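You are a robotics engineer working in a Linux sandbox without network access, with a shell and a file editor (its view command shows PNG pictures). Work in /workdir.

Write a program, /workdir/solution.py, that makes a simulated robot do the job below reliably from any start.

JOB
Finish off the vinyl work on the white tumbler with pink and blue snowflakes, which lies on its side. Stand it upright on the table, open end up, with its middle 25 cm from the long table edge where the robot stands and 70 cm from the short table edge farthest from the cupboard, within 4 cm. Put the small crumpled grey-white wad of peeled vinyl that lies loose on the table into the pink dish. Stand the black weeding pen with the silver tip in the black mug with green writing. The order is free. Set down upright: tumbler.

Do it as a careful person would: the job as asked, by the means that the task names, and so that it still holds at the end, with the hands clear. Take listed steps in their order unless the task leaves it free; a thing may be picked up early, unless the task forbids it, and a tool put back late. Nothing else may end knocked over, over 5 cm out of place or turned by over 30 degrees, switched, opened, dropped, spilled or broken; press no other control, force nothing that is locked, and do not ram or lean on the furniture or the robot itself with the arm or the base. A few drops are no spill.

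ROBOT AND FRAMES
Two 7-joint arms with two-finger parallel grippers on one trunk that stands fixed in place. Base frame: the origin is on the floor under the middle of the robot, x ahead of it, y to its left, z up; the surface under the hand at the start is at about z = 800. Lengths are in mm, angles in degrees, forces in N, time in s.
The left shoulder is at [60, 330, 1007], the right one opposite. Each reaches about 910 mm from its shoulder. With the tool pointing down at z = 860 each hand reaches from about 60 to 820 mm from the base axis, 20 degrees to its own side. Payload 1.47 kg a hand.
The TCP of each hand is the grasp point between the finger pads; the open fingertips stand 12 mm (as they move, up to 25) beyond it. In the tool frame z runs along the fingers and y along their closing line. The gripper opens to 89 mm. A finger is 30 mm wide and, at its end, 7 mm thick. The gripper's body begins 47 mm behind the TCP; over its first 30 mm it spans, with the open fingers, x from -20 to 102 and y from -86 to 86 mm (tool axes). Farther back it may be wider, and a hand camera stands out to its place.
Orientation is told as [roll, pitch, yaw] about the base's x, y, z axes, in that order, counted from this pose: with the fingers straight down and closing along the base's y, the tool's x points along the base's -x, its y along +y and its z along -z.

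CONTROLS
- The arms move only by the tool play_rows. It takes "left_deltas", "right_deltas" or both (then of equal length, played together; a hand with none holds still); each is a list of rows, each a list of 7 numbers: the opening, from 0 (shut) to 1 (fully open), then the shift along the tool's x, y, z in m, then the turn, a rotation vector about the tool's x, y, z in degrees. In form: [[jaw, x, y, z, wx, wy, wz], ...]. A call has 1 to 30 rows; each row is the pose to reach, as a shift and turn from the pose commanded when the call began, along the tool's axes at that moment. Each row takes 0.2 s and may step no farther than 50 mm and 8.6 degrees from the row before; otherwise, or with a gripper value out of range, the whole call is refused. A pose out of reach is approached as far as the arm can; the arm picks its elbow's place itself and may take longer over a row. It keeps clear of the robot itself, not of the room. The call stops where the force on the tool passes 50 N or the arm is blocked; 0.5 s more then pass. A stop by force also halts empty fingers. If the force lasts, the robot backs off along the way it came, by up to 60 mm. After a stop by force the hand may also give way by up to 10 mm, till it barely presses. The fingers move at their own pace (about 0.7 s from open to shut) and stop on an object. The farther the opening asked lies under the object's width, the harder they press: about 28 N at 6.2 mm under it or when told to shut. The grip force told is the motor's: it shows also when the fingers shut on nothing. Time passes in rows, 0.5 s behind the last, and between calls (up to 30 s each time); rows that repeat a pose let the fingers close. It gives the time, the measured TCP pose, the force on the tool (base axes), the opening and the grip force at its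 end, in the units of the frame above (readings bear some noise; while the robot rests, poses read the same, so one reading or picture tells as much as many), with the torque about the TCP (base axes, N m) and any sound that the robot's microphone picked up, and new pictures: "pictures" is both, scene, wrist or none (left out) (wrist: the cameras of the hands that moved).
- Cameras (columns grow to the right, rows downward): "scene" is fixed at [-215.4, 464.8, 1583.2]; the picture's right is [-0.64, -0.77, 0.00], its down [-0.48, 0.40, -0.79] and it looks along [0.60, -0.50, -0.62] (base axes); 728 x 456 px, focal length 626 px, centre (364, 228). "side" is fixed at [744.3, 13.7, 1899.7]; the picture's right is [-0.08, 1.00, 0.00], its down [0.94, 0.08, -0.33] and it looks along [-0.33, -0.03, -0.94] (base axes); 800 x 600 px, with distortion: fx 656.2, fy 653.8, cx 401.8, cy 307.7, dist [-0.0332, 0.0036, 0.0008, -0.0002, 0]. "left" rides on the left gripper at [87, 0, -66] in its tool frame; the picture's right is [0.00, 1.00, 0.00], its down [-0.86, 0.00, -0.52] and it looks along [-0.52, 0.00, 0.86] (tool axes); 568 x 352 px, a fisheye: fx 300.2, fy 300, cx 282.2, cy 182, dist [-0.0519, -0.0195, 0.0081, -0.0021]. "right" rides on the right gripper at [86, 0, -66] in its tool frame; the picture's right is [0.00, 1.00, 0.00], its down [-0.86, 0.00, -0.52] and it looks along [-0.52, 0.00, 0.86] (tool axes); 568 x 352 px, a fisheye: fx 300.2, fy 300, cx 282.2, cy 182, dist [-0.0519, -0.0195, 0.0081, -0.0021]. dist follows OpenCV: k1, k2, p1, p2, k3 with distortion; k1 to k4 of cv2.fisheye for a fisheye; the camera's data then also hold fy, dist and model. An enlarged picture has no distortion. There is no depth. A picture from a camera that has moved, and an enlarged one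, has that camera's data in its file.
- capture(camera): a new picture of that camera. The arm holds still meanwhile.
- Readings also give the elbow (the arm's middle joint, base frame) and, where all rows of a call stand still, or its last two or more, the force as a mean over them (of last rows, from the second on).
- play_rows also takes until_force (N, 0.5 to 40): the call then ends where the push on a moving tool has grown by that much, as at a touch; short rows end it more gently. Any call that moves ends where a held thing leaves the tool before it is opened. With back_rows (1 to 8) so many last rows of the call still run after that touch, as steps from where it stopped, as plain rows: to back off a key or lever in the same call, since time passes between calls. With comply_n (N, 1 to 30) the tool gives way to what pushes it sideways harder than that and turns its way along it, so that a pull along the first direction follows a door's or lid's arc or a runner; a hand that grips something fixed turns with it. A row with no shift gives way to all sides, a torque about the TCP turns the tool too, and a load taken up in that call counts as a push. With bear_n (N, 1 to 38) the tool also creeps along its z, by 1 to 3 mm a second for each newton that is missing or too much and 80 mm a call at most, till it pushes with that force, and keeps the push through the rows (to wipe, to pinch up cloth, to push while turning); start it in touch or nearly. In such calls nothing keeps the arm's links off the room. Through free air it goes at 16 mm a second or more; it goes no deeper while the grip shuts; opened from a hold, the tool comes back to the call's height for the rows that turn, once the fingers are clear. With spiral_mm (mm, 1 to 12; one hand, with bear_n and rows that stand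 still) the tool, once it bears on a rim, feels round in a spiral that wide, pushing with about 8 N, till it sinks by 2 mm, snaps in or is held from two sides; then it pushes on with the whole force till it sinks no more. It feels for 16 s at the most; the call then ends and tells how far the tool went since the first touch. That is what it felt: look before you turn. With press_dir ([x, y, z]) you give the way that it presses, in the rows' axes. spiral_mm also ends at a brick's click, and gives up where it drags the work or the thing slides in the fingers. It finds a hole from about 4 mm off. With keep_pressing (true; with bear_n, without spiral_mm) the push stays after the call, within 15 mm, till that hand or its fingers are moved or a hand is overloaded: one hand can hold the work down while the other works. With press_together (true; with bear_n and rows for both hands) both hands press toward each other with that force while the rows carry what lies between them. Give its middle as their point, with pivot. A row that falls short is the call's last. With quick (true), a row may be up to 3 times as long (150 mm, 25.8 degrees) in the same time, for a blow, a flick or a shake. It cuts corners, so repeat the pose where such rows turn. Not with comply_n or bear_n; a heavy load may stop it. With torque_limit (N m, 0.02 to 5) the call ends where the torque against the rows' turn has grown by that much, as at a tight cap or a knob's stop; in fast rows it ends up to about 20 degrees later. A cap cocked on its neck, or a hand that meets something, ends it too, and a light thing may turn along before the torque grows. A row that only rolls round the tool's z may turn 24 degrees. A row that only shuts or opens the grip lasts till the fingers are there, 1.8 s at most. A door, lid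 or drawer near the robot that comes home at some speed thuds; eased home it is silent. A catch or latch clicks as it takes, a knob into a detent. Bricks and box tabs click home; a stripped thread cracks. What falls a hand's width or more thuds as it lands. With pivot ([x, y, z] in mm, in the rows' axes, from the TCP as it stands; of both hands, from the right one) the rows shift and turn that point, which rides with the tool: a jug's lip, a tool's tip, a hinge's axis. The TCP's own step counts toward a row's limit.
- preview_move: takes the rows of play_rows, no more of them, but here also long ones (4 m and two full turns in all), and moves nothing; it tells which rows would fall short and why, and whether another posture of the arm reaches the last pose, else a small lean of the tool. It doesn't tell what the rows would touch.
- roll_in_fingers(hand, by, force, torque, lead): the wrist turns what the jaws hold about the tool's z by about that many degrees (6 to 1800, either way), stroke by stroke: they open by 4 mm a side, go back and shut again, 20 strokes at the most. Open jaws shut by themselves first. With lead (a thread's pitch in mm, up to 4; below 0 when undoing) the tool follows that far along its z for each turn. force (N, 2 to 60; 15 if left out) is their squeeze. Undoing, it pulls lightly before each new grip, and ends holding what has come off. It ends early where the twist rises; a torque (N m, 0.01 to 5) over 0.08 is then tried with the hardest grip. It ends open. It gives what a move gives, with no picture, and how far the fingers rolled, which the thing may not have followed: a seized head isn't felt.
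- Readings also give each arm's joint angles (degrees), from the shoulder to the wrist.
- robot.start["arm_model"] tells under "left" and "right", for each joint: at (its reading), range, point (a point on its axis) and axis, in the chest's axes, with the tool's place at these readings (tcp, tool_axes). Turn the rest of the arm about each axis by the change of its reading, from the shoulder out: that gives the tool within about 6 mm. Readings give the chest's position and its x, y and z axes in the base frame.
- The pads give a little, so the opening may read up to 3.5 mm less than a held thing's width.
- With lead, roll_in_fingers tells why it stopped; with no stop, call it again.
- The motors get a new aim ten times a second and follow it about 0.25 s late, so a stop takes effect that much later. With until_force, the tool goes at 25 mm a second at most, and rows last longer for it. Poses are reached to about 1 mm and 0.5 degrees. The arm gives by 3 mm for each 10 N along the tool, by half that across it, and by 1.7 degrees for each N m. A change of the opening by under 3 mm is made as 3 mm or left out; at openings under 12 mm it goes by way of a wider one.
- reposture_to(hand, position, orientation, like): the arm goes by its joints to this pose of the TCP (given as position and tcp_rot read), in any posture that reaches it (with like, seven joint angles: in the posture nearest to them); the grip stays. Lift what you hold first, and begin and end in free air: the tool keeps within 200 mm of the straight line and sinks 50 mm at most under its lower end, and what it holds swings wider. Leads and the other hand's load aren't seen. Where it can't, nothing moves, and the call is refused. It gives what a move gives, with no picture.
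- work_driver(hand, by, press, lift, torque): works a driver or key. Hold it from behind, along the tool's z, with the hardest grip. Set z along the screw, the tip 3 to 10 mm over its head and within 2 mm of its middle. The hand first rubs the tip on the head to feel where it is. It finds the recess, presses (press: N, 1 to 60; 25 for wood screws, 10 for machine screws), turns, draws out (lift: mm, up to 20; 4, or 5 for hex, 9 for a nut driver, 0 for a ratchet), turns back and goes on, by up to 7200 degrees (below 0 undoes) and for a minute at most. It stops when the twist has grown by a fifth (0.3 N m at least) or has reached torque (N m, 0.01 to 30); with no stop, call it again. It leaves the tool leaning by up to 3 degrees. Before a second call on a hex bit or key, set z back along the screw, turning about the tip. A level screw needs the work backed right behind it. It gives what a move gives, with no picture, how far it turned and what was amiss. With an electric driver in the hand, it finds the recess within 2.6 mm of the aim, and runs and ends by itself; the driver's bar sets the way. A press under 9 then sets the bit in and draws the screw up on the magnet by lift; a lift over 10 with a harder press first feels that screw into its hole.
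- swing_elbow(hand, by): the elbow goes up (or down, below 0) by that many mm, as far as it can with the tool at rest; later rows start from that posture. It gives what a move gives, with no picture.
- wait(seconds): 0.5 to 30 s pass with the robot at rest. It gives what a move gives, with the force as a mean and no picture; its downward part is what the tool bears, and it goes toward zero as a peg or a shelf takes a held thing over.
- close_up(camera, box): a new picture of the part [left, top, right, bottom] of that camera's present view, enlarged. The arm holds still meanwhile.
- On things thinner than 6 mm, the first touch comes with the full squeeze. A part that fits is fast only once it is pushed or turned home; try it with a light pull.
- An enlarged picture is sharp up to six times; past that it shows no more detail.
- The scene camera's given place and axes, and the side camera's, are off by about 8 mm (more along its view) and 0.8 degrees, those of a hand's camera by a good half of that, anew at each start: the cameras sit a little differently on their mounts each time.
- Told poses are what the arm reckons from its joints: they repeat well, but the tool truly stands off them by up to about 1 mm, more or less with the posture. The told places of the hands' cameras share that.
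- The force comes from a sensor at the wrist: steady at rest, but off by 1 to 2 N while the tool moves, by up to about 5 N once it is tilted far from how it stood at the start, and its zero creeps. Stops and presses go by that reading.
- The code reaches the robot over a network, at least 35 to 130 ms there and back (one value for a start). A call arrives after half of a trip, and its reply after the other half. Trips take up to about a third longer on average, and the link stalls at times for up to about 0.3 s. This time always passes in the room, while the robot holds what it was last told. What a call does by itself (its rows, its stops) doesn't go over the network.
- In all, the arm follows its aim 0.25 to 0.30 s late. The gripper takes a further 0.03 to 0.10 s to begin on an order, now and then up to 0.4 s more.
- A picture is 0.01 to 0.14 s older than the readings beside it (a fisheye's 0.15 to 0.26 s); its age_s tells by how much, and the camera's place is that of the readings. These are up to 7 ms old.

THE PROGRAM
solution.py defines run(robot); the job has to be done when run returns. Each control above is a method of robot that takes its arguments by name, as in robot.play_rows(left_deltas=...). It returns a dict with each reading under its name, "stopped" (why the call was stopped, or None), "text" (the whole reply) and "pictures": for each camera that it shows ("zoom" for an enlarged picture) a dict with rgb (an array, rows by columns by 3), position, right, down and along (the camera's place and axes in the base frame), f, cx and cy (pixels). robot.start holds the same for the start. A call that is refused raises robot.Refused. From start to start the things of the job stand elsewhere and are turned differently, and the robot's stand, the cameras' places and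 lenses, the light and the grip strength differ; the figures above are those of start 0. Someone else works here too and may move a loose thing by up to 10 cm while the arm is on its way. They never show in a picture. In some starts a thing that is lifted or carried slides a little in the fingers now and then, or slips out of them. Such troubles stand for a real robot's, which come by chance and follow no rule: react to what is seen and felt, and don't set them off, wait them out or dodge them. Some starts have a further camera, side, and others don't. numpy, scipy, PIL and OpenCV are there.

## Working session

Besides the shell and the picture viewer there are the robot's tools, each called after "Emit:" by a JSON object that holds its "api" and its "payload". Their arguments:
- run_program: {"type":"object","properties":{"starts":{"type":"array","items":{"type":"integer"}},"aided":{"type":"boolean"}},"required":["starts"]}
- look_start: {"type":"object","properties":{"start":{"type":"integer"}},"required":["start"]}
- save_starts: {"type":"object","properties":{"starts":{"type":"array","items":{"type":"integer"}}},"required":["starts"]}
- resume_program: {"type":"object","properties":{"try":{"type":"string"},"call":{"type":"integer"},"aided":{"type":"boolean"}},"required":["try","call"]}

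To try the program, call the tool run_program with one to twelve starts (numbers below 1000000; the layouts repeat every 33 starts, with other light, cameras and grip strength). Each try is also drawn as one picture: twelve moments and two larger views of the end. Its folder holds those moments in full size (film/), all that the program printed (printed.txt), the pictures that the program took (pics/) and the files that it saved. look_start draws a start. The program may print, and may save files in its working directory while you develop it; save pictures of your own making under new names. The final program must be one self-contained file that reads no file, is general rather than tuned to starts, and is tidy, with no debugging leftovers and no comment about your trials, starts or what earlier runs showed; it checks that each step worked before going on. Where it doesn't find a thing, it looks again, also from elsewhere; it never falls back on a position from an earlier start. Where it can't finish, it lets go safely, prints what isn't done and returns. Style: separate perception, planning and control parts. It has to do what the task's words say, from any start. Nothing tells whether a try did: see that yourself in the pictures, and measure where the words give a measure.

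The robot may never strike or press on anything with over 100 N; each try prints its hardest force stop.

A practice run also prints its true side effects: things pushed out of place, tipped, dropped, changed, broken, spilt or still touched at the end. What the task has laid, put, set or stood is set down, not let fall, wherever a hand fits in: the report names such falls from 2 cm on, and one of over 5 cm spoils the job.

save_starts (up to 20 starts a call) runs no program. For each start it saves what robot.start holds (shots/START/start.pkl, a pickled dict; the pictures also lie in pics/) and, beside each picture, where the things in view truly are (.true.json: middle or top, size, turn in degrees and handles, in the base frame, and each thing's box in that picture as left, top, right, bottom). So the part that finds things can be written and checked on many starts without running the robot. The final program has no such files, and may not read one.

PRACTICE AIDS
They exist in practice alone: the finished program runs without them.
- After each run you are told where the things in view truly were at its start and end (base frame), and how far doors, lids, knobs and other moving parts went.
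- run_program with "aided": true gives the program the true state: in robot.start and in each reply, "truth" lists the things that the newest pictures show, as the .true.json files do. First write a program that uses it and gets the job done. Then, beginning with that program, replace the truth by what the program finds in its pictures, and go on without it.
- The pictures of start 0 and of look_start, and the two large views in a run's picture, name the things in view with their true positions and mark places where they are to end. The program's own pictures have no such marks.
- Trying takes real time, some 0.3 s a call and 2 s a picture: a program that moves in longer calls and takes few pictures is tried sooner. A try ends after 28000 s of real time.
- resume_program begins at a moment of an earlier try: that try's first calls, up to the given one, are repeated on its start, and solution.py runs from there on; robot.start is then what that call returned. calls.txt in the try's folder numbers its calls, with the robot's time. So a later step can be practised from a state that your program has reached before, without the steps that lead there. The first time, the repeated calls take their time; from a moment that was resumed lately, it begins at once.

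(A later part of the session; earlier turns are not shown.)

```bash
cd /workdir && cat src/20_view.py src/22_find.py
```

```text
# ---------------------------------------------------------------------------
# Perception: pictures and maps
# ---------------------------------------------------------------------------

def blur(image, sigma):
    return cv2.GaussianBlur(image.astype(np.float32), (0, 0), sigma)


def masked_blur(image, mask, sigma):
    """Local mean of an image over the pixels of a mask."""
    weight = mask.astype(np.float32)
    if image.ndim == 3:
        return blur(image * weight[..., None], sigma) / (blur(weight, sigma)[..., None] + 1e-6)
    return blur(image * weight, sigma) / (blur(weight, sigma) + 1e-6)


def ramp(values, low, high):
    """0 at `low`, 1 at `high` and straight between them."""
    return np.clip((values - low) / (high - low), 0.0, 1.0)


def disc(radius):
    return cv2.getStructuringElement(cv2.MORPH_ELLIPSE, (2 * int(radius) + 1,) * 2)


def best_cell(score):
    return np.array(np.unravel_index(np.argmax(score), score.shape))


class Grid:
    """A level map: rows run along the base's x and columns along its y."""

    def __init__(self, low, high, step):
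        self.low, self.step = np.array(low[:2], float), float(step)
        self.shape = tuple(int(n) + 1 for n in (np.array(high[:2]) - self.low) / step)

    @classmethod
    def around(cls, centre, reach, step):
        return cls(centre[:2] - reach, centre[:2] + reach, step)

    def at_step(self, step):
        return Grid(self.low, self.place(np.subtract(self.shape, 1), 0.0), step)

    def place(self, cells, z):
        level = self.low + self.step * np.asarray(cells, float)
        return np.concatenate([level, np.full(level.shape[:-1] + (1,), z)], -1)

    def cell(self, points):
        return (np.asarray(points)[..., :2] - self.low) / self.step

    def points(self, z):
        return self.place(np.moveaxis(np.indices(self.shape), 0, -1), z)


@dataclass
class Camera:
    """What is learnt about a hand's camera.

    `mount` (shift and turn in the tool's axes) corrects its told place and
    `tint` is the colour that it gives to the grey table.
    """
    side: str
    mount: np.ndarray = field(default_factory=lambda: np.zeros(6))
    tint: np.ndarray = None


class View:
    """A picture of a hand's camera; in `colour` the table is about (1, 1, 1)."""

    def __init__(self, picture, camera, tool, opening):
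        self.camera, self.tool = camera, tool
        self.height, self.width = picture["rgb"].shape[:2]
        self.focal = np.array([picture["f"], picture.get("fy", picture["f"])], float)
        self.middle = np.array([picture["cx"], picture["cy"]], float)
        self.lens = picture["dist"] if picture.get("model") == "fisheye" else None
        told = np.column_stack([picture[name] for name in ("right", "down", "along")])
        self.told = Pose(np.array(picture["position"], float),
                         Rotation.from_matrix(told).as_matrix())
        self.clear = self.clear_pixels(opening)
        self.colour = self.balanced(picture["rgb"].astype(np.float32) + 2.0)

    def frame(self, mount=None):
        mount = self.camera.mount if mount is None else mount
        return Pose(self.told.p + self.tool.axes @ mount[:3],
                    turn_about(self.tool.axes @ mount[3:], 1.0) @ self.told.axes)

    @property
    def position(self):
        return self.frame().p

    def pixels(self, points):
        local = self.frame().to_tool(points)
        if self.lens is None:
            scale = 1.0 / np.maximum(local[..., 2], 1e-3)
        else:
            radius = np.hypot(local[..., 0], local[..., 1]) + 1e-9
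            angle = np.minimum(np.arctan2(radius, local[..., 2]), 1.4)
            scale = angle * np.polyval([*self.lens[::-1], 1.0], angle ** 2) / radius
        return local[..., :2] * scale[..., None] * self.focal + self.middle

    def rays(self, pixels):
        """Directions in the camera's own axes."""
        flat = (np.asarray(pixels, float) - self.middle) / self.focal
        if self.lens is not None:
            angles = np.linspace(0.0, 1.3, 200)
            radius = np.linalg.norm(flat, axis=-1) + 1e-9
            angle = np.interp(radius, angles * np.polyval([*self.lens[::-1], 1.0], angles ** 2),
                              angles)
            flat = flat * (np.tan(angle) / radius)[..., None]
        return np.concatenate([flat, np.ones(flat.shape[:-1] + (1,))], -1)

    def ground(self, rays, z, mount=None):
        """Where rays meet a level plane."""
        frame = self.frame(mount)
        rays = rays @ frame.axes.T
        return frame.p + rays * ((z - frame.p[2]) / np.minimum(rays[..., 2:], -1e-3))

    def behind(self, points, z):
        """The places on a level plane that the points hide."""
        rays = points - self.position
        return self.position + rays * ((z - self.position[2]) / np.minimum(rays[..., 2:], -1e-3))

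    def pixel_size(self, points):
        return np.linalg.norm(points - self.position, axis=-1) / self.focal[0]

    def clear_pixels(self, opening):
        """Marks what is neither the lens's dark rim nor the camera's own fingers."""
        clear = np.ones((self.height, self.width), np.uint8)
        for sign in (1.0, -1.0):
            for box in finger_boxes(opening):
                outline = self.pixels(self.tool.to_base(box * [1.0, sign, 1.0]))
                outline = np.clip(outline, -2e4, 2e4).astype(np.int32)
                cv2.fillConvexPoly(clear, cv2.convexHull(outline), 0)
        if self.lens is not None:
            rows, columns = np.indices(clear.shape)
            clear[np.hypot(columns - self.width / 2, rows - self.height / 2) > 282.0] = 0
        return clear

    def balanced(self, rgb):
        """Divides the picture by its commonest light grey, which is the table's."""
        def common_grey(colours, spread):
            light = lightness(colours)
            usable = (light > 0.5 * np.percentile(light, 85)) & (saturation(colours) < spread)
            return np.median(colours[usable] if usable.sum() > 20 else colours, axis=0)
        colours = rgb[self.clear > 0][::7] if self.clear.sum() > 500 else rgb.reshape(-1, 3)
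        if self.camera.tint is None:
            grey = common_grey(colours, 0.3)
            self.camera.tint = grey / grey.mean()
        return rgb / (self.camera.tint * common_grey(colours / self.camera.tint, 0.1).mean())

    def sample(self, points, image=None):
        """Values of an image (the colour, if none is given) at points, and where they are seen."""
        pixels = self.pixels(points).astype(np.float32)
        shape, flat = pixels.shape[:-1], pixels.reshape(-1, 2)
        padded = np.full((-(-len(flat) // 512) * 512, 2), -9.0, np.float32)
        padded[:len(flat)] = np.clip(flat, -9.0, 9e3)

        def read(source, method, border):
            values = cv2.remap(source, padded.reshape(-1, 512, 2), None, method, borderMode=border)
            return values.reshape(len(padded), -1)[:len(flat)].reshape(shape + source.shape[2:])
        values = read(self.colour if image is None else image, cv2.INTER_LINEAR,
                      cv2.BORDER_REPLICATE)
        return values, read(self.clear, cv2.INTER_NEAREST, cv2.BORDER_CONSTANT) > 0

    def map(self, grid, z):
        """The colours on a level plane, and where the plane is seen."""
        middle = grid.place(np.array(grid.shape) / 2, z)
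        pixels_per_cell = grid.step / self.pixel_size(middle)
        image = blur(self.colour, 0.4 * pixels_per_cell) if pixels_per_cell > 1.5 else self.colour
        return self.sample(grid.points(z), image)


def finger_boxes(opening):
    """Corners of boxes that cover one finger and its links, in the tool's frame."""
    pad, tip = opening / 2, fingertip_reach(opening)
    return [np.array(list(itertools.product(*spans))) for spans in (
        ((-17.0, 17.0), (pad - 2.5, pad + 10.0), (tip - 55.0, tip + 4.0)),
        ((-17.0, 17.0), (pad - 2.5, pad + 16.0), (tip - 55.0, tip - 11.0)),
        ((-15.0, 15.0), (pad - 6.0, pad + 23.0), (tip - 60.0, tip - 36.0)),
        ((-15.0, 15.0), (pad - 14.0, pad + 34.0), (tip - 75.0, tip - 48.0)))]


def lightness(colour):
    return colour.mean(axis=-1)


def redness(colour):
    return np.log(colour[..., 0] / colour[..., 1])


def blueness(colour):
    return np.log(colour[..., 2] / colour[..., 1])


def saturation(colour):
    return np.ptp(np.log(colour), axis=-1)


def darkness(colour):
    return ramp(lightness(colour), 0.5, 0.3)
def ring_kernel(grid, inner, outer):
    size = int(outer / grid.step)
    radius = np.hypot(*(np.indices((2 * size + 1,) * 2) - size)) * grid.step
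    kernel = np.float32((radius >= inner) & (radius <= outer))
    return kernel / kernel.sum()


def kernel_mean(values, seen, kernel, least=0.5):
    """Mean under a kernel over the seen cells; NaN where less than `least` of it is seen."""
    def spread(image):
        return cv2.filter2D(np.float32(image), -1, kernel, borderType=cv2.BORDER_CONSTANT)
    share = spread(seen)
    return np.where(share > least, spread(values * seen) / (share + 1e-6), np.nan)


def peaks(score, grid, z, least, apart, count):
    """The places of the highest peaks of a map, with their heights."""
    score, found = np.nan_to_num(score, nan=-1.0).astype(np.float32), []
    while len(found) < count and score.max() > least:
        cell = best_cell(score)
        found.append((float(score.max()), grid.place(cell, z)))
        cv2.circle(score, (int(cell[1]), int(cell[0])), int(apart / grid.step), -1.0, -1)
    return found


def find_dish(views, grid, scene):
    z = scene.table_z

    def pale_pink(view):
        colour, seen = view.map(grid, z + DISH_HEIGHT)
        red = redness(colour)
        return (ramp(red, 0.07, 0.17) * ramp(red, 0.55, 0.4) * ramp(blueness(colour), -0.03, 0.03)
                * ramp(lightness(colour), 0.25, 0.45)), seen
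    pink, seen = pooled(views, grid, z + DISH_HEIGHT, pale_pink)

    def ring(inner, outer):
        return kernel_mean(pink, seen, ring_kernel(grid, DISH_RADIUS + inner, DISH_RADIUS + outer))
    score = (ring(-54.0, -2.0) + ring(-6.0, 0.0) - ring(0.0, 6.0) - ring(3.0, 16.0)) / 2
    find_dish.info = [round(s,2) for s,_ in peaks(score, grid, z, 0.0, 100.0, 2)]
    found = peaks(score, grid, z, 0.45, 100.0, 1)
    return Dish(found[0][1]) if found else None


def dish_contents(view, dish):
    """The pink and the grey wads that lie in the dish."""
    grid = Grid.around(dish.centre, DISH_RADIUS, 0.5)
    z = dish.centre[2] + DISH_FLOOR + WAD_HEIGHT / 2
    colour, seen = view.map(grid, z)
    seen &= np.linalg.norm((grid.points(z) - dish.centre)[..., :2], axis=-1) < DISH_RADIUS - 10.0
    if not seen.any():
        return [], []
    red = redness(blur(colour, 1.5))
    red /= max(np.median(red[seen]), 0.1)
    kernel = ring_kernel(grid, 0.0, 7.0)
    dish_contents.info=[[round(s,2) for s, centre in peaks(kernel_mean(mask, seen, kernel), grid, z, 0.0, 16.0, 2)] for mask in (red > 1.55, red < 0.45)]
    return [[Wad(centre) for _, centre in peaks(kernel_mean(mask, seen, kernel), grid, z, 0.3, 16.0, 3)]
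            for mask in (red > 1.55, red < 0.45)]


def mug_evidence(views, centres):
    """How well each place shows a black wall, a light inside and light stone around."""
    sums, weights = np.zeros((3, len(centres))), np.zeros((3, len(centres)))
    angles = np.arange(-60.0, 61.0, 30.0)
    for view in views:
        dark = blur(darkness(view.colour), 1.0)
        toward = view.position - (centres + MUG_HEIGHT / 2 * UP)
        slant = np.hypot(toward[:, 0], toward[:, 1]) / np.linalg.norm(toward, axis=1)
        facing = np.degrees(np.arctan2(toward[:, 1], toward[:, 0]))[:, None]
        wall = np.concatenate([MUG_RADIUS * heading(facing + angles) + height * UP
                               for height in (15.0, 45.0, 72.0)], axis=1)
        inside = np.concatenate([radius * heading(facing + np.arange(0.0, 360.0, 45.0))
                                 for radius in (15.0, 35.0)], axis=1) + MUG_HEIGHT * UP
        around = (MUG_RADIUS + 14.0) * heading(facing + np.arange(-90.0, 91.0, 30.0))
        nearness = 1.0 / np.maximum(view.pixel_size(centres), 1.0) ** 2
        for k, (points, weight) in enumerate(((wall, nearness * ramp(slant, 0.25, 0.5)),
                                              (inside, nearness), (around, nearness))):
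            values, seen = view.sample(centres[:, None] + points, dark)
            sums[k] += (values * seen).mean(axis=1) * weight
            weights[k] += seen.mean(axis=1) * weight
    wall, inside, around = sums / (weights + 1e-9)
    return np.where(weights.min(axis=0) > 0.05, wall * (1.0 - inside) * (1.0 - 0.7 * around), 0.0)


def rim_strength(views, centres, radius):
    """How sharply a level circle around each centre stands out in the views."""
    ring = heading(np.arange(0.0, 360.0, 7.5))
    total, count = 0.0, 0.0
    for view in views:
        light = np.log(lightness(view.colour))
        size = float(view.pixel_size(centres.mean(axis=0)))
        light, gap = blur(light, max(0.5, 0.7 / size)), max(1.2, 0.8 * size)
        inner, seen = view.sample(centres[:, None] + (radius - gap) * ring, light)
        outer, _ = view.sample(centres[:, None] + (radius + gap) * ring, light)
        weight = seen / max(size, 0.7) ** 2
        total = total + (np.tanh((inner - outer) / 0.25) * weight).sum(axis=1)
        count = count + weight.sum(axis=1)
    return total / (count + 1.0)


def fit_rim(views, guess):
    """The mug's place near a guess, by its rim, and how sharply the rim shows."""
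    centres = Grid.around(guess, 16.0, 1.0).points(guess[2]).reshape(-1, 3)
    strength = rim_strength(views, centres + MUG_HEIGHT * UP, MUG_RADIUS)
    return centres[np.argmax(strength)], strength.max()


def find_handle(views, centre, scene):
    """The bearing at which all views show something black beside the mug."""
    angles = np.arange(-180.0, 180.0, 4.0)
    bow = np.array([[56.0, 73.0], [65.0, 70.0], [70.0, 60.0], [70.0, 48.0], [68.0, 36.0]])
    points = centre + heading(angles)[:, None] * bow[:, :1] + bow[:, 1:] * UP
    total, count = np.zeros(len(angles)), np.zeros(len(angles))
    for view in views:
        values, seen = view.sample(points, darkness(view.colour))
        seen &= scene.inside_table(view.behind(points, scene.table_z)) > 3.0
        toward = unit((view.position - centre) * [1, 1, 0])
        slant = level_distance(view.position, centre) / (view.position[2] - centre[2])
        beside = (np.abs(np.cross(toward, heading(angles))[:, 2]) > 0.75) | (slant < 0.2)
        weight = seen * beside[:, None] / max(float(view.pixel_size(centre)), 0.7) ** 2
        total += (values * weight).sum(axis=1)
        count += weight.sum(axis=1)
    score = ndimage.gaussian_filter1d(total / (count + 0.1), 1.0, mode="wrap")
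    best = angles[np.argmax(score)]
    rival = score[np.abs(wrap(angles - best)) > 25.0].max()
    find_handle.info = (round(score.max(),2), round(rival,2), best)
    return float(best) if score.max() > max(0.5, rival + 0.2) else None


def find_mug(views, grid, scene):
    z = scene.table_z
    coarse = grid.at_step(8.0)
    score = mug_evidence(views, coarse.points(z).reshape(-1, 3)).reshape(coarse.shape)
    score *= scene.inside_table(coarse.points(z)) > 15.0
    best = (0.0, None)
    find_mug.info = []
    for evidence, guess in peaks(score, coarse, z, 0.3, 60.0, 3):
        centre, rim = fit_rim(views, guess)
        find_mug.info.append((round(evidence,2), round(rim,2)))
        best = max(best, (evidence * rim, centre), key=lambda entry: entry[0])
    return Mug(best[1], find_handle(views, best[1], scene)) if best[0] > 0.12 else None


def bare_table(view, grid, z, scene, without):
    """Marks the cells that lie on the table and that no known thing hides from the view."""
    points = grid.points(z)
    free = np.uint8(scene.inside_table(view.behind(points, scene.table_z)) > 2.0)
    things = scene.things(without) + scene.look_alikes
    for outline in (outline for thing in things for outline in thing.outlines()):
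        cells = grid.cell(view.behind(outline, z))[:, ::-1]
        cv2.fillConvexPoly(free, cv2.convexHull(np.int32(np.clip(cells, -2e4, 2e4))), 0)
    return free > 0


def roughness(colour, step):
    """How fast the lightness changes, per mm."""
    rows, columns = np.gradient(blur(np.log(lightness(colour)), max(0.6 / step, 0.5)), step)
    return np.hypot(rows, columns)


def find_wad(views, grid, scene):
    """The likeliest small crumpled grey thing on bare table."""
    z = scene.table_z + WAD_HEIGHT / 2 - 1.0
    core, patch = ring_kernel(grid, 0.0, WAD_RADIUS + 0.5), ring_kernel(grid, 0.0, 4.5)
    around = np.round(19.0 / grid.step * heading(np.arange(0.0, 360.0, 22.5))[:, :2]).astype(int)

    def crumpled(view):
        colour, seen = view.map(grid, z)
        seen &= bare_table(view, grid, z, scene, "wad")
        size = np.maximum(view.pixel_size(grid.points(z)), 0.8)
        rough = np.minimum(roughness(colour, grid.step) * size, 0.2)
        smooth = blur(colour, 2.0 / grid.step)
        foreign = np.maximum(ramp(saturation(smooth), 0.2, 0.35), ramp(lightness(smooth), 0.3, 0.2))
        patches = np.nan_to_num(kernel_mean(rough + 0.1 * foreign, seen, patch))
        score = (kernel_mean(rough * (1.0 - foreign), seen, core, 0.7)
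                 - np.max([np.roll(patches, shift, (0, 1)) for shift in around], axis=0))
        return score, np.isfinite(score)
    score, seen = pooled(views, grid, z, crumpled)
    found = peaks(score * seen, grid, z, 0.045 if grid.step < 1.0 else 0.025, 30.0, 1)
    find_wad.info = np.nanmax(score * seen)
    return Wad(found[0][1] + UP) if found else None
```

```bash
cd /workdir && ls runs runs/010_start0 && grep -nE '=====|SETBACK|held thing|IN wad|IN tumb|lower_to_touch' runs/010_start0/trace.txt | cut -c1-230 | head -80
```

```text
runs:
003_start0
004_start0
005_start0
006_start0
007_start1
007_start15
007_start2
007_start3
007_start5
007_start7
007_start8
007_start9
008_start10
008_start11
008_start12
008_start13
008_start14
008_start16
008_start4
008_start6
009_start13
010_start0

runs/010_start0:
cal.pkl
calls.txt
film
film.png
log.pkl
pics
printed.txt
solution.py
trace.txt
49:===== wad
73:lower_to_touch left P[481.4 158.1 830.2] x-15 z0 t0 -> -5.84  5.7s
82:     IN wad [-1.4  1.4 20.5] tilt 8 z 828.0
83:  # 93 134.3 play l 15 [441.3, 148.3, 868.7] F [0.1, 0.1, 0.2] w 0.0 22.7 stopped in row 6 (left hand): the held thing left the tool; the commanded pose is now the 
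84:     IN wad [23.6 63.9 62.6] tilt 0 z 800.0
86:     IN wad [ 23.4  64.2 122.4] tilt 0 z 800.0
87:SETBACK Setback('the wad slipped out of the fingers')
89:     IN wad [-75.   -9.7 181.2] tilt 0 z 804.0
96:===== wad
121:lower_to_touch left P[421.4  82.3 830.2] x-45 z0 t0 -> -5.64  5.3s
130:     IN wad [-2.9  0.3 19.8] tilt 0 z 830.0
131:  # 129 176.8 play l 25 [390.1, 105.3, 890.5] F [0.2, -0.1, 0.1] w 0.0 21.5 stopped in row 13 (left hand): the held thing left the tool; the commanded pose is now the
132:     IN wad [-16.2 -61.6  79.5] tilt 0 z 804.0
134:     IN wad [-16.7 -61.6 140. ] tilt 0 z 804.0
135:SETBACK Setback('the wad slipped out of the fingers')
137:     IN wad [-75.6 -10.5 180.2] tilt 0 z 804.0
144:===== wad
219:lower_to_touch right P[ 405.5 -195.6  830.2] x30 z0 t0 -> -5.94  6.6s
228:     IN wad [-1.2 -0.1 19.9] tilt 0 z 830.0
229:  # 220 270.9 play r 14 [376.4, 2.3, 875.4] F [1.0, 0.1, 0.2] w 0.0 23.1 stopped in row 9 (right hand): the held thing left the tool; the commanded pose is now the
230:     IN wad [-48.5  28.8  69.7] tilt 0 z 800.0
232:     IN wad [-48.8  29.1 129.5] tilt 0 z 800.0
233:SETBACK Setback('the wad slipped out of the fingers')
235:     IN wad [-50.2  -0.9 191.1] tilt 0 z 804.0
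242:===== pen
262:lower_to_touch right P[293.    8.3 831.4] x-1 z179 t6 -> -5.55  4.7s
284:lower_to_touch right P[ 226.  -367.   926.4] x-120 z-120 t66 -> -3.31  13.6s
298:===== tumbler
332:     IN tumbler [ 0.3  0.1 38.4] tilt 90 z 799.0
334:     IN tumbler [-0.6  0.9 45.6] tilt 90 z 800.0
336:     IN tumbler [-0.2  1.1 45.6] tilt 90 z 851.0
337:SETBACK Setback('the tumbler slipped out of the fingers')
338:  # 308 397.6 play l 10 [388.4, 300.3, 1158.2] F [0.2, 0.0, 0.6] w 0.0 21.5 stopped in row 10 (left hand): the held thing left the tool; the commanded pose is now the heard: thud
339:     IN tumbler [-97.5  -9.5 316.6] tilt 90 z 788.0
345:===== tumbler
383:     IN tumbler [-4.6  0.3  8.4] tilt 90 z 817.0
384:  # 347 448.4 play l 26 [457.5, 299.3, 925.7] F [0.3, -0.3, 0.8] w 1.3 2.9 stopped in row 12 (left hand): the held thing left the tool; the commanded pose is now the
385:     IN tumbler [-23.   26.7  89.4] tilt 90 z 790.0
387:     IN tumbler [-23.   27.1  88.9] tilt 90 z 790.0
389:     IN tumbler [-53.8  54.7 132.5] tilt 90 z 790.0
390:SETBACK Setback('the tumbler slipped out of the fingers')
392:     IN tumbler [-99.1 -41.  313.9] tilt 90 z 790.0
398:===== tumbler
428:     IN tumbler [-8.   1.   8.9] tilt 90 z 819.0
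430:     IN tumbler [-7.1  0.1  7.6] tilt 0 z 833.0
435:     IN tumbler [-7.8  0.6  8.2] tilt 0 z 817.0
437:     IN tumbler [-7.3  0.1  8.4] tilt 0 z 800.0
438:lower_to_touch left P[428.1 292.2 913.6] x75 z75 t85 -> -2.58  13.9s
459:===== wad
492:lower_to_touch right P[384.1 -55.2 830.2] x-30 z0 t0 -> -5.94  4.6s
501:     IN wad [-1.2  0.2 20. ] tilt 0 z 829.0
503:     IN wad [-1.1 -0.3 19.4] tilt 0 z 861.0
508:     IN wad [-0.8 -0.4 19.3] tilt 1 z 824.0
510:     IN wad [-1.2 -0.3 19.7] tilt 1 z 810.0
511:lower_to_touch right P[356.2 130.1 835.7] x-90 z0 t0 -> None  5.1s
```

```bash
cd /workdir && sed -n '66,90p;112,132p;318,342p;372,392p;418,445p' runs/010_start0/trace.txt | cut -c1-200; cat runs/010_start0/printed.txt
```

```text
  # 79 113.6 play l 3 [476.8, 158.9, 896.2] F [0.5, 0.1, 0.0] w 37.7 0.0 
VIEW 18 left take bler[638,163,837]-112/90 wad[478,158,806]-44/0 dish[357,143,815]103/0 pen[248,9,807]-90/90 mug[232,-333,844]-161/0 wad[353,157,811]103/0
find_wad -> [481.4 158.1 809.5] 0.0978 
confirm wad -> [ 4.  -0.5  0. ]  
  # 81 114.6 play l 1 [480.9, 157.8, 895.5] F [0.1, 0.2, 0.3] w 37.7 0.0 
  # 82 117.6 play l 8 [481.3, 158.5, 834.8] F [0.1, 0.1, 0.5] w 37.7 0.0 
  # 83 122.5 play l 23 [481.3, 157.8, 824.4] F [0.3, 0.0, 0.5] w 37.7 0.1 stopped in row 22 (left hand): the force on the tool changed by as much as was asked; the 
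lower_to_touch left P[481.4 158.1 830.2] x-15 z0 t0 -> -5.84  5.7s
  # 84 123.3 play l 1 [481.4, 157.5, 825.6] F [0.2, 0.0, 0.0] w 37.7 0.0 
  # 85 124.3 play l 1 [481.4, 157.5, 825.6] F [0.3, 0.0, 0.2] w 22.8 0.0 
  # 86 125.7 play l 1 [481.4, 157.5, 825.6] F [0.3, 0.1, 0.1] w 19.6 0.0 
  # 87 127.0 play l 1 [481.4, 157.5, 825.6] F [0.4, 0.0, 0.3] w 16.8 2.4 
  # 88 128.0 play l 1 [481.9, 157.8, 826.4] F [1.2, -0.6, 1.8] w 15.5 16.8 
  # 89 129.4 play l 3 [481.5, 158.0, 826.0] F [0.0, 0.0, 0.2] w 18.8 0.0 
  # 90 130.8 play l 3 [481.4, 157.8, 827.0] F [-0.2, 0.6, 2.8] w 15.3 27.6 
  # 91 132.1 play l 3 [480.8, 158.0, 856.5] F [0.2, 0.4, 0.2] w 14.8 28.1 
     IN wad [-1.4  1.4 20.5] tilt 8 z 828.0
  # 93 134.3 play l 15 [441.3, 148.3, 868.7] F [0.1, 0.1, 0.2] w 0.0 22.7 stopped in row 6 (left hand): the held thing left the tool; the commanded pose is now the 
     IN wad [23.6 63.9 62.6] tilt 0 z 800.0
  # 94 135.7 play l 4 [441.4, 148.4, 928.5] F [0.0, 0.1, 0.0] w 0.0 22.6 
     IN wad [ 23.4  64.2 122.4] tilt 0 z 800.0
SETBACK Setback('the wad slipped out of the fingers')
  # 96 137.9 play l 3 [369.6, 134.7, 1005.4] F [0.1, 0.1, 0.2] w 0.0 22.5 
     IN wad [-75.   -9.7 181.2] tilt 0 z 804.0
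  # 97 139.7 play l 3 [369.6, 134.6, 1005.4] F [0.1, 0.0, 0.1] w 88.8 0.0 
pick wad -> (left Grasp P[418.4  83.3 830.2] x-45 z0 t0 o38)  2.7s
  # 114 155.1 play l 13 [418.4, 83.5, 895.3] F [0.1, 0.2, 0.3] w 37.7 0.0 
  # 115 156.3 play l 3 [418.1, 83.4, 895.3] F [0.1, 0.2, 0.4] w 37.7 0.1 
VIEW 27 left take bler[638,163,837]-112/90 wad[419,84,806]-50/0 dish[357,143,815]103/0 pen[248,9,807]-90/90 mug[232,-333,844]-161/0 wad[353,157,811]103/0
find_wad -> [421.4  82.3 809.5] 0.0985 
confirm wad -> [ 3. -1.  0.]  
  # 117 157.3 play l 1 [421.0, 81.6, 895.3] F [0.4, 0.1, 0.2] w 37.7 0.0 
  # 118 160.3 play l 8 [421.4, 82.8, 834.6] F [0.2, 0.3, 0.3] w 37.7 0.1 
  # 119 165.0 play l 23 [421.6, 82.2, 824.6] F [-0.1, 0.3, 0.6] w 37.7 0.0 stopped in row 21 (left hand): the force on the tool changed by as much as was asked; the 
lower_to_touch left P[421.4  82.3 830.2] x-45 z0 t0 -> -5.64  5.3s
  # 120 165.8 play l 1 [421.9, 82.3, 825.6] F [0.1, -0.2, 0.3] w 37.7 0.1 
  # 121 166.8 play l 1 [421.6, 82.2, 826.5] F [0.0, 0.0, 0.1] w 22.4 0.0 
  # 122 167.6 play l 1 [421.6, 82.2, 826.5] F [0.0, 0.0, 0.1] w 19.6 0.0 
  # 123 168.4 play l 1 [421.6, 82.2, 826.5] F [0.0, 0.0, 0.1] w 15.5 0.0 
  # 124 169.2 play l 1 [421.6, 82.2, 826.5] F [0.0, 0.0, 0.1] w 15.3 18.0 
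  # 125 170.6 play l 3 [421.5, 82.1, 826.0] F [0.0, 0.0, 0.1] w 19.2 0.1 
  # 126 172.1 play l 3 [421.5, 82.1, 826.0] F [-0.1, 0.0, 0.1] w 15.5 27.8 
  # 127 173.2 play l 3 [421.3, 82.1, 855.8] F [0.4, 0.0, 0.3] w 15.5 28.3 
     IN wad [-2.9  0.3 19.8] tilt 0 z 830.0
  # 129 176.8 play l 25 [390.1, 105.3, 890.5] F [0.2, -0.1, 0.1] w 0.0 21.5 stopped in row 13 (left hand): the held thing left the tool; the commanded pose is now the
     IN wad [-16.2 -61.6  79.5] tilt 0 z 804.0
tumbler_is_unmoved -> True  
confirm tumbler -> [0. 0. 0.]  
  # 294 378.5 play l 1 [652.4, 156.7, 929.9] F [-0.1, 0.0, 0.5] w 88.8 0.0 
  # 295 382.6 play l 11 [646.0, 160.5, 845.2] F [-0.4, 0.1, 0.5] w 88.8 0.1 
VIEW 67 left take bler[638,163,837]-112/90 wad[383,-54,806]60/0 dish[357,143,815]103/0 pen[224,-371,874]-174/161 mug[232,-333,844]-161/0 wad[353,157,811]103/0
tumbler_is_unmoved -> True  
  # 297 383.7 play l 1 [646.1, 160.5, 845.3] F [-0.3, 0.0, 0.7] w 80.8 0.1 
  # 298 385.0 play l 1 [646.1, 160.5, 845.3] F [-0.3, 0.0, 0.7] w 77.6 0.1 
  # 299 386.4 play l 1 [646.1, 160.6, 845.4] F [-0.1, 0.3, 0.8] w 73.6 0.6 
  # 300 387.9 play l 1 [646.1, 160.6, 845.5] F [-0.2, 0.0, 0.8] w 73.6 16.1 
  # 301 389.1 play l 3 [646.1, 160.6, 845.5] F [-0.3, 0.1, 0.7] w 77.6 0.1 
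  # 302 390.5 play l 3 [646.2, 160.7, 845.6] F [-0.1, -0.1, 0.5] w 73.6 27.9 
VIEW 68 left take bler[638,163,837]-112/90 wad[383,-54,806]60/0 dish[357,143,815]103/0 pen[224,-371,874]-174/161 mug[232,-333,844]-161/0 wad[353,157,811]103/0
  # 304 391.8 play l 3 [645.8, 160.9, 875.3] F [0.5, 1.0, 0.9] w 64.8 1.3 
     IN tumbler [ 0.3  0.1 38.4] tilt 90 z 799.0
  # 305 393.1 play l 3 [647.0, 159.6, 882.4] F [-2.9, 0.0, 8.9] w 56.0 27.5 
     IN tumbler [-0.6  0.9 45.6] tilt 90 z 800.0
  # 306 394.5 play l 4 [646.2, 159.5, 934.4] F [-0.2, -0.3, -2.4] w 56.0 27.6 
     IN tumbler [-0.2  1.1 45.6] tilt 90 z 851.0
SETBACK Setback('the tumbler slipped out of the fingers')
  # 308 397.6 play l 10 [388.4, 300.3, 1158.2] F [0.2, 0.0, 0.6] w 0.0 21.5 stopped in row 10 (left hand): the held thing left the tool; the commanded pose is now the heard: thud
     IN tumbler [-97.5  -9.5 316.6] tilt 90 z 788.0
  # 309 399.4 play l 3 [388.6, 300.3, 1158.2] F [0.3, 0.1, 0.3] w 88.8 0.0 
VIEW 69 left check/tumbler/is_in_place bler[470,302,837]-96/90 wad[383,-54,806]60/0 dish[357,143,815]103/0 pen[224,-371,874]-174/161 mug[232,-333,844]-161/0 wad[353,157,811]103/0
VIEW 70 left check/tumbler/is_in_place/zoom
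  # 336 436.0 play l 11 [474.7, 304.5, 845.1] F [-0.1, 0.5, 0.7] w 88.8 0.0 
VIEW 80 left take bler[470,302,837]-96/90 wad[383,-54,806]60/0 dish[357,143,815]103/0 pen[224,-371,874]-174/161 mug[232,-333,844]-161/0 wad[353,157,811]103/0
tumbler_is_unmoved -> True  
  # 338 437.1 play l 1 [475.3, 305.4, 845.3] F [0.0, 0.3, 0.5] w 80.8 0.1 
  # 339 438.4 play l 1 [475.3, 305.2, 845.4] F [0.1, 0.0, 0.7] w 78.0 0.4 
  # 340 439.8 play l 1 [475.3, 305.2, 845.4] F [0.0, 0.0, 0.8] w 74.1 0.1 
  # 341 441.1 play l 1 [475.2, 305.0, 845.5] F [0.0, 0.0, 0.8] w 73.6 18.6 
  # 342 442.3 play l 3 [475.2, 305.1, 845.5] F [0.0, 0.4, 0.6] w 77.1 0.1 
  # 343 443.7 play l 3 [475.2, 305.0, 845.6] F [0.4, 0.3, 0.5] w 73.6 27.8 
VIEW 81 left take bler[470,305,837]-96/90 wad[383,-54,806]60/0 dish[357,143,815]103/0 pen[224,-371,874]-174/161 mug[232,-333,844]-161/0 wad[353,157,811]103/0
  # 345 445.0 play l 3 [474.6, 304.8, 875.4] F [-0.3, 0.2, -2.0] w 73.6 28.0 
     IN tumbler [-4.6  0.3  8.4] tilt 90 z 817.0
  # 347 448.4 play l 26 [457.5, 299.3, 925.7] F [0.3, -0.3, 0.8] w 1.3 2.9 stopped in row 12 (left hand): the held thing left the tool; the commanded pose is now the
     IN tumbler [-23.   26.7  89.4] tilt 90 z 790.0
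  # 348 449.7 play l 3 [457.6, 299.9, 925.6] F [0.1, 0.2, 1.1] w 0.0 20.1 
     IN tumbler [-23.   27.1  88.9] tilt 90 z 790.0
  # 349 451.2 play l 4 [457.3, 299.9, 985.7] F [0.2, 0.4, 0.8] w 0.0 20.6 
     IN tumbler [-53.8  54.7 132.5] tilt 90 z 790.0
SETBACK Setback('the tumbler slipped out of the fingers')
  # 351 453.6 play l 8 [388.6, 299.4, 1156.7] F [0.2, 0.4, 0.7] w 0.0 20.4 
     IN tumbler [-99.1 -41.  313.9] tilt 90 z 790.0
VIEW 89 left take bler[470,334,837]-73/90 wad[383,-54,806]60/0 dish[357,143,815]103/0 pen[224,-371,874]-174/161 mug[232,-333,844]-161/0 wad[353,157,811]103/0
tumbler_is_unmoved -> True  
  # 374 481.5 play l 1 [477.7, 337.1, 845.1] F [-0.2, 0.3, 1.0] w 80.8 0.1 
  # 375 482.3 play l 1 [477.7, 337.1, 845.1] F [-0.1, 0.2, 1.0] w 78.0 0.0 
  # 376 483.6 play l 1 [477.7, 337.2, 845.1] F [-0.5, 0.9, 1.0] w 74.1 0.6 
  # 377 485.0 play l 1 [477.6, 337.2, 845.3] F [-0.4, 0.6, 1.3] w 74.1 18.2 
  # 378 486.4 play l 3 [477.6, 337.2, 845.3] F [-0.2, 0.3, 0.9] w 77.6 0.1 
  # 379 487.8 play l 3 [477.7, 337.3, 845.3] F [0.0, 0.5, 0.9] w 74.1 28.2 
VIEW 90 left take bler[470,334,837]-73/90 wad[383,-54,806]60/0 dish[357,143,815]103/0 pen[224,-371,874]-174/161 mug[232,-333,844]-161/0 wad[353,157,811]103/0
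  # 381 489.1 play l 3 [478.0, 337.5, 875.2] F [-0.2, 0.0, -2.2] w 74.1 27.1 
     IN tumbler [-8.   1.   8.9] tilt 90 z 819.0
  # 383 494.3 play l 20 [429.1, 292.3, 943.7] F [0.3, 0.3, -1.5] w 74.1 27.7 
     IN tumbler [-7.1  0.1  7.6] tilt 0 z 833.0
carry_to_place -> Put P[428.1 292.2 913.6] x75 z75 t85 o88.8  21.5s
VIEW 91 left put_tumbler bler[431,299,936]4/0 wad[383,-54,806]60/0 dish[357,143,815]103/0 pen[224,-371,874]-174/161 mug[232,-333,844]-161/0 wad[353,157,811]103/0
tumbler_in_hand -> Rod[-7.1  0.   5.5] b0 z-0.10 (0.952 [0.8 0.  0. ]) 
  # 385 496.1 play l 3 [427.4, 291.9, 927.5] F [0.3, 0.4, -1.5] w 74.1 28.0 
     IN tumbler [-7.8  0.6  8.2] tilt 0 z 817.0
  # 386 500.5 play l 27 [427.9, 291.5, 911.0] F [0.1, 0.5, 2.0] w 74.1 27.4 stopped in row 19 (left hand): the force on the tool changed by as much as was asked; the 
     IN tumbler [-7.3  0.1  8.4] tilt 0 z 800.0
lower_to_touch left P[428.1 292.2 913.6] x75 z75 t85 -> -2.58  13.9s
  # 387 501.7 play l 3 [427.9, 291.5, 911.0] F [0.3, 0.5, 1.2] w 77.1 0.0 
  # 388 502.9 play l 3 [427.9, 291.5, 911.0] F [0.4, 0.5, 1.1] w 80.4 0.1 
  # 389 504.4 play l 3 [427.9, 291.5, 911.0] F [0.3, 0.6, 1.2] w 88.8 0.1 
  # 390 507.8 play l 14 [406.4, 210.4, 1028.5] F [0.0, 0.7, 1.0] w 88.8 0.0 
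  # 392 509.5 play l 4 [392.3, 229.9, 1155.0] F [0.2, 0.5, 0.5] w 88.8 0.1 
  # 393 512.8 repo l 0 [465.2, 294.1, 1157.6] F [0.6, 0.2, 1.1] w 88.8 0.1 
  # 395 514.9 play l 7 [388.6, 300.0, 1156.8] F [0.2, 0.0, 1.1] w 88.8 0.1 
Setback: the wad slipped out of the fingers
Setback: the wad slipped out of the fingers
Setback: the wad slipped out of the fingers
Setback: the tumbler slipped out of the fingers
Setback: the tumbler slipped out of the fingers
Done: put the wad of vinyl into the pink dish
Done: stand the weeding pen in the black mug
Done: stand the tumbler upright at its place
```

```bash
cd /workdir && ls runs/007_start1 runs/008_start13 runs/009_start13 exp; for d in runs/007_* runs/008_* runs/009_*; do echo $d $(grep -c "left the tool" $d/printed.txt $d/trace.txt 2>/dev/null | tr '\n' ' '); done; head -c 1500 runs/010_start0/calls.txt
```

```text
exp:
aided_job.py
aj.py
base.py
e1.py
e2.py
e3.py
e4.py
e5.py
spy.py

runs/007_start1:
calls.txt
film
film.png
log.pkl
pics
printed.txt
solution.py
trace.txt

runs/008_start13:
calls.txt
film
film.png
log.pkl
pics
printed.txt
solution.py
trace.txt

runs/009_start13:
calls.txt
film
film.png
pics
printed.txt
solution.py
runs/007_start1 runs/007_start1/printed.txt:0 runs/007_start1/trace.txt:2
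runs/007_start15 runs/007_start15/printed.txt:0 runs/007_start15/trace.txt:4
runs/007_start2 runs/007_start2/printed.txt:0 runs/007_start2/trace.txt:2
runs/007_start3 runs/007_start3/printed.txt:0 runs/007_start3/trace.txt:0
runs/007_start5 runs/007_start5/printed.txt:0 runs/007_start5/trace.txt:0
runs/007_start7 runs/007_start7/printed.txt:0 runs/007_start7/trace.txt:0
runs/007_start8 runs/007_start8/printed.txt:0 runs/007_start8/trace.txt:1
runs/007_start9 runs/007_start9/printed.txt:0 runs/007_start9/trace.txt:0
runs/008_start10 runs/008_start10/printed.txt:0 runs/008_start10/trace.txt:0
runs/008_start11 runs/008_start11/printed.txt:0 runs/008_start11/trace.txt:2
runs/008_start12 runs/008_start12/printed.txt:0 runs/008_start12/trace.txt:0
runs/008_start13 runs/008_start13/printed.txt:0 runs/008_start13/trace.txt:0
runs/008_start14 runs/008_start14/printed.txt:0 runs/008_start14/trace.txt:0
runs/008_start16 runs/008_start16/printed.txt:0 runs/008_start16/trace.txt:0
runs/008_start4 runs/008_start4/printed.txt:0 runs/008_start4/trace.txt:3
runs/008_start6 runs/008_start6/printed.txt:0 runs/008_start6/trace.txt:0
runs/009_start13 runs/009_start13/printed.txt:0
1 0.1 s capture
2 0.2 s capture
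3 0.4 s preview_move
4 2.4 s play_rows
5 5.7 s reposture_to
6 5.8 s preview_move
7 7.9 s play_rows
8 8.0 s preview_move
9 9.8 s play_rows
10 12.1 s reposture_to
11 12.2 s preview_move
12 14.1 s play_rows
13 14.2 s capture
14 14.4 s preview_move
15 18.8 s play_rows
16 18.9 s capture
17 19.0 s preview_move
18 20.6 s play_rows
19 20.7 s capture
20 20.8 s preview_move
21 22.6 s play_rows
22 24.1 s reposture_to
23 24.2 s preview_move
24 26.2 s play_rows
25 26.3 s capture
26 26.5 s preview_move
27 28.9 s play_rows
28 29.0 s capture
29 29.1 s preview_move
30 31.1 s play_rows
31 33.9 s reposture_to
32 33.9 s preview_move
33 35.9 s play_rows
34 36.0 s capture
35 36.1 s preview_move
36 37.7 s play_rows
37 37.8 s preview_move
38 41.9 s play_rows
39 41.9 s capture
40 42.1 s preview_move
41 43.9 s play_rows
42 46.9 s reposture_to
43 47.0 s preview_move
44 48.8 s play_rows
45 48.9 s capture
46 49.0 s preview_move
47 50.7 s play_rows
48 50.8 s capture
49 50.9 s preview_move
50 52.7 s play_rows
51 52.8 s capture
52 53.0 s preview_move
53 55.4 s play_rows
54 55.5 s capture
55 55.6 s preview_move
56 57.4 s play_rows
57 60.2 s reposture_to
58 60.3 s preview_move
59 62.3 s play_rows
60 62.3 s capture
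61 92.4 s preview_move
62 94.6 s play_rows
63 94.8 s preview_move
64 96.6 s play_rows
65 99.1 s reposture_to
66 99.2 s preview_move
67 100.6 s play_rows
68 100.7 s capture
69 100.7 s close_up
70 101.1 s preview_move
71 102.7 s play_rows
72 104.8 s reposture_to
73 104.
```

```bash
cd /workdir && for d in 007_start1 007_start15 007_start2 007_start8 008_start11 008_start4; do echo "== $d"; grep -n -B2 "left the tool" runs/$d/trace.txt | cut -c1-190; done; cat runs/007_start1/solution.py | grep -n "def grip" -A14 | head -60
```

```text
== 007_start1
99-     IN pen 135.7 [-22.    1.6  53.8] tilt 98 tool -14.9 w 10.1 z 797.0
100-shot pen_lift left [('tumbler', [638.0, 63.0, 837.0], -112.0, 90), ('nyl wad', [423.0, -129.0, 810.0], -148.0, 0), ('ap dish', [428.0, -118.0, 815.0], 55.0, 0), ('ing pen', [252.0, -93.0
101:   136.5 play l 7 [285.1, -94.6, 861.9] F [1.3, 0.3, 0.2] w 0.0 21.7 stopped in row 1 (left hand): the held thing left the tool; the commanded pose is now the measured one
102-     IN pen 136.5 [-18.6  -1.8  60.5] tilt 90 tool -14.5 w 0.0 z 799.0
103-shot pen_over left [('tumbler', [638.0, 63.0, 837.0], -112.0, 90), ('nyl wad', [423.0, -129.0, 810.0], -148.0, 0), ('ap dish', [428.0, -118.0, 815.0], 55.0, 0), ('ing pen', [252.0, -93.0
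104:LOST stopped in row 1 (left hand): the held thing left the tool; the commanded pose is now the measured one
== 007_start15
94-shot pen_closed left [('tumbler', [688.0, 63.0, 837.0], -112.0, 90), ('nyl wad', [490.0, -123.0, 810.0], -137.0, 0), ('ap dish', [488.0, -134.0, 815.0], -85.0, 0), ('ing pen', [298.0, -90
95-   preview every row is in reach
96:   122.0 play l 4 [347.1, -90.1, 867.7] F [0.3, 1.9, 0.4] w 0.0 21.6 stopped in row 4 (left hand): the held thing left the tool; the commanded pose is now the measured one
--
98-shot pen_lift left [('tumbler', [688.0, 63.0, 837.0], -112.0, 90), ('nyl wad', [490.0, -123.0, 810.0], -137.0, 0), ('ap dish', [488.0, -134.0, 815.0], -85.0, 0), ('ing pen', [302.0, -101.
99-shot pen_over left [('tumbler', [688.0, 63.0, 837.0], -112.0, 90), ('nyl wad', [490.0, -123.0, 810.0], -137.0, 0), ('ap dish', [488.0, -134.0, 815.0], -85.0, 0), ('ing pen', [302.0, -101.
100:LOST stopped in row 4 (left hand): the held thing left the tool; the commanded pose is now the measured one
--
130-   156.8 play l 7 [620.1, 111.3, 919.3] F [-0.1, 0.4, -3.5] w 73.5 28.0 
131-     IN tumbler 156.8 [-7.8 -0.7  4. ] tilt 61 tool 28.9 w 73.5 z 821.0
132:   159.3 play l 7 [545.6, 160.8, 946.4] F [0.1, 2.0, -1.3] w 0.0 22.8 stopped in row 7 (left hand): the held thing left the tool; the commanded pose is now the measured one
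133-     IN tumbler 159.3 [-52.4 -60.5 118.3] tilt 90 tool 61.4 w 0.0 z 788.0
134-shot tumbler_over left [('tumbler', [591.0, 81.0, 837.0], -144.0, 90), ('nyl wad', [490.0, -123.0, 810.0], -137.0, 0), ('ap dish', [488.0, -134.0, 815.0], -85.0, 0), ('ing pen', [302.0, 
135:LOST stopped in row 7 (left hand): the held thing left the tool; the commanded pose is now the measured one
== 007_start2
153-   195.6 play l 7 [616.0, 212.7, 922.5] F [-0.1, -0.1, -2.7] w 73.7 28.3 
154-     IN tumbler 195.6 [-7.6  0.9  5. ] tilt 59 tool 26.6 w 73.7 z 822.0
155:   197.2 play l 7 [568.8, 245.7, 941.8] F [-0.6, 0.2, 0.0] w 23.3 0.0 stopped in row 5 (left hand): the held thing left the tool; the commanded pose is now the measured one
156-     IN tumbler 197.2 [-16.4 -47.4 125.6] tilt 90 tool 46.2 w 23.3 z 795.0
157-shot tumbler_over left [('tumbler', [627.0, 183.0, 837.0], -132.0, 90), ('nyl wad', [534.0, -74.0, 810.0], -159.0, 0), ('ap dish', [529.0, -63.0, 815.0], 117.0, 0), ('ing pen', [328.0, -
158:LOST stopped in row 5 (left hand): the held thing left the tool; the commanded pose is now the measured one
== 007_start8
50-   77.3 play r 1 [253.8, 188.3, 825.9] F [0.1, 0.2, 0.1] w 16.9 0.1 
51-   78.5 play r 1 [254.1, 188.7, 828.0] F [-0.3, 0.4, 2.4] w 13.5 14.2 stopped in row 1 (right hand): the force on the tool passed its limit at 50 N (the readings are from after the stop);
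52:   79.7 play r 3 [254.4, 189.7, 831.3] F [-0.2, -0.3, 1.0] w 11.2 28.4 stopped in row 1 (right hand): the held thing left the tool; the commanded pose is now the measured one
== 008_start11
116-shot pen_closed left [('tumbler', [638.0, 113.0, 837.0], -112.0, 90), ('nyl wad', [430.0, -83.0, 810.0], 146.0, 0), ('ap dish', [429.0, -95.0, 815.0], -84.0, 0), ('ing pen', [248.0, -42.
117-   preview left hand would fall short: row 18, 19, 20 (row 18: the arm would meet the other arm; short by 10.0 mm and 4.0 degrees; another posture of the arm reaches the last pose)
118:   162.1 play l 4 [293.0, -41.8, 865.7] F [0.1, 0.3, -0.2] w 0.0 22.0 stopped in row 4 (left hand): the held thing left the tool; the commanded pose is now the measured one
--
120-shot pen_lift left [('tumbler', [638.0, 113.0, 837.0], -112.0, 90), ('nyl wad', [430.0, -83.0, 810.0], 146.0, 0), ('ap dish', [429.0, -95.0, 815.0], -84.0, 0), ('ing pen', [254.0, -46.0,
121-shot pen_over left [('tumbler', [638.0, 113.0, 837.0], -112.0, 90), ('nyl wad', [430.0, -83.0, 810.0], 146.0, 0), ('ap dish', [429.0, -95.0, 815.0], -84.0, 0), ('ing pen', [254.0, -49.0,
122:LOST stopped in row 4 (left hand): the held thing left the tool; the commanded pose is now the measured one
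== 008_start4
60-shot wad_closed left [('tumbler', [638.0, 113.0, 837.0], -112.0, 90), ('nyl wad', [402.0, 118.0, 806.0], 156.0, 0), ('ap dish', [379.0, -131.0, 815.0], -94.0, 0), ('ing pen', [248.0, -41.
61-   preview every row is in reach
62:   90.5 play l 4 [402.4, 117.8, 857.0] F [0.1, 0.1, -0.4] w 0.0 21.5 stopped in row 4 (left hand): the held thing left the tool; the commanded pose is now the measured one
--
64-shot wad_lift left [('tumbler', [638.0, 113.0, 837.0], -112.0, 90), ('nyl wad', [403.0, 118.0, 806.0], 155.0, 0), ('ap dish', [379.0, -131.0, 815.0], -94.0, 0), ('ing pen', [248.0, -41.0,
65-shot wad_over left [('tumbler', [638.0, 113.0, 837.0], -112.0, 90), ('nyl wad', [403.0, 118.0, 806.0], 155.0, 0), ('ap dish', [379.0, -131.0, 815.0], -94.0, 0), ('ing pen', [248.0, -41.0,
66:LOST stopped in row 4 (left hand): the held thing left the tool; the commanded pose is now the measured one
--
211-     IN tumbler 258.1 [-7.3  0.4  5.3] tilt 90 tool -4.8 w 73.7 z 798.0
212-shot tumbler_closed left [('tumbler', [638.0, 113.0, 837.0], -112.0, 90), ('nyl wad', [378.0, -118.0, 810.0], 99.0, 0), ('ap dish', [379.0, -131.0, 815.0], -94.0, 0), ('ing pen', [348.0,
213:   263.2 play l 30 [486.3, 214.0, 952.5] F [-0.1, -0.2, -0.4] w 0.0 22.5 stopped in row 22 (left hand): the held thing left the tool; the commanded pose is now the measured one heard: th
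789:    def grip(self, side, opening):
790-        self.opening[side] = opening
791-        self.play(side, [self.pose(side)] * 3)
792-
793-    def settle(self, seconds=0.5):
794-        self.note(self.robot.wait(seconds=seconds))
795-
796-    def picture(self, side):
797-        return self.note(self.robot.capture(camera=side))["pictures"][side]
798-
799-    def enlarged(self, side, box):
800-        return self.note(self.robot.close_up(camera=side, box=box))["pictures"]["zoom"]
801-
802-
803-import pickle
```

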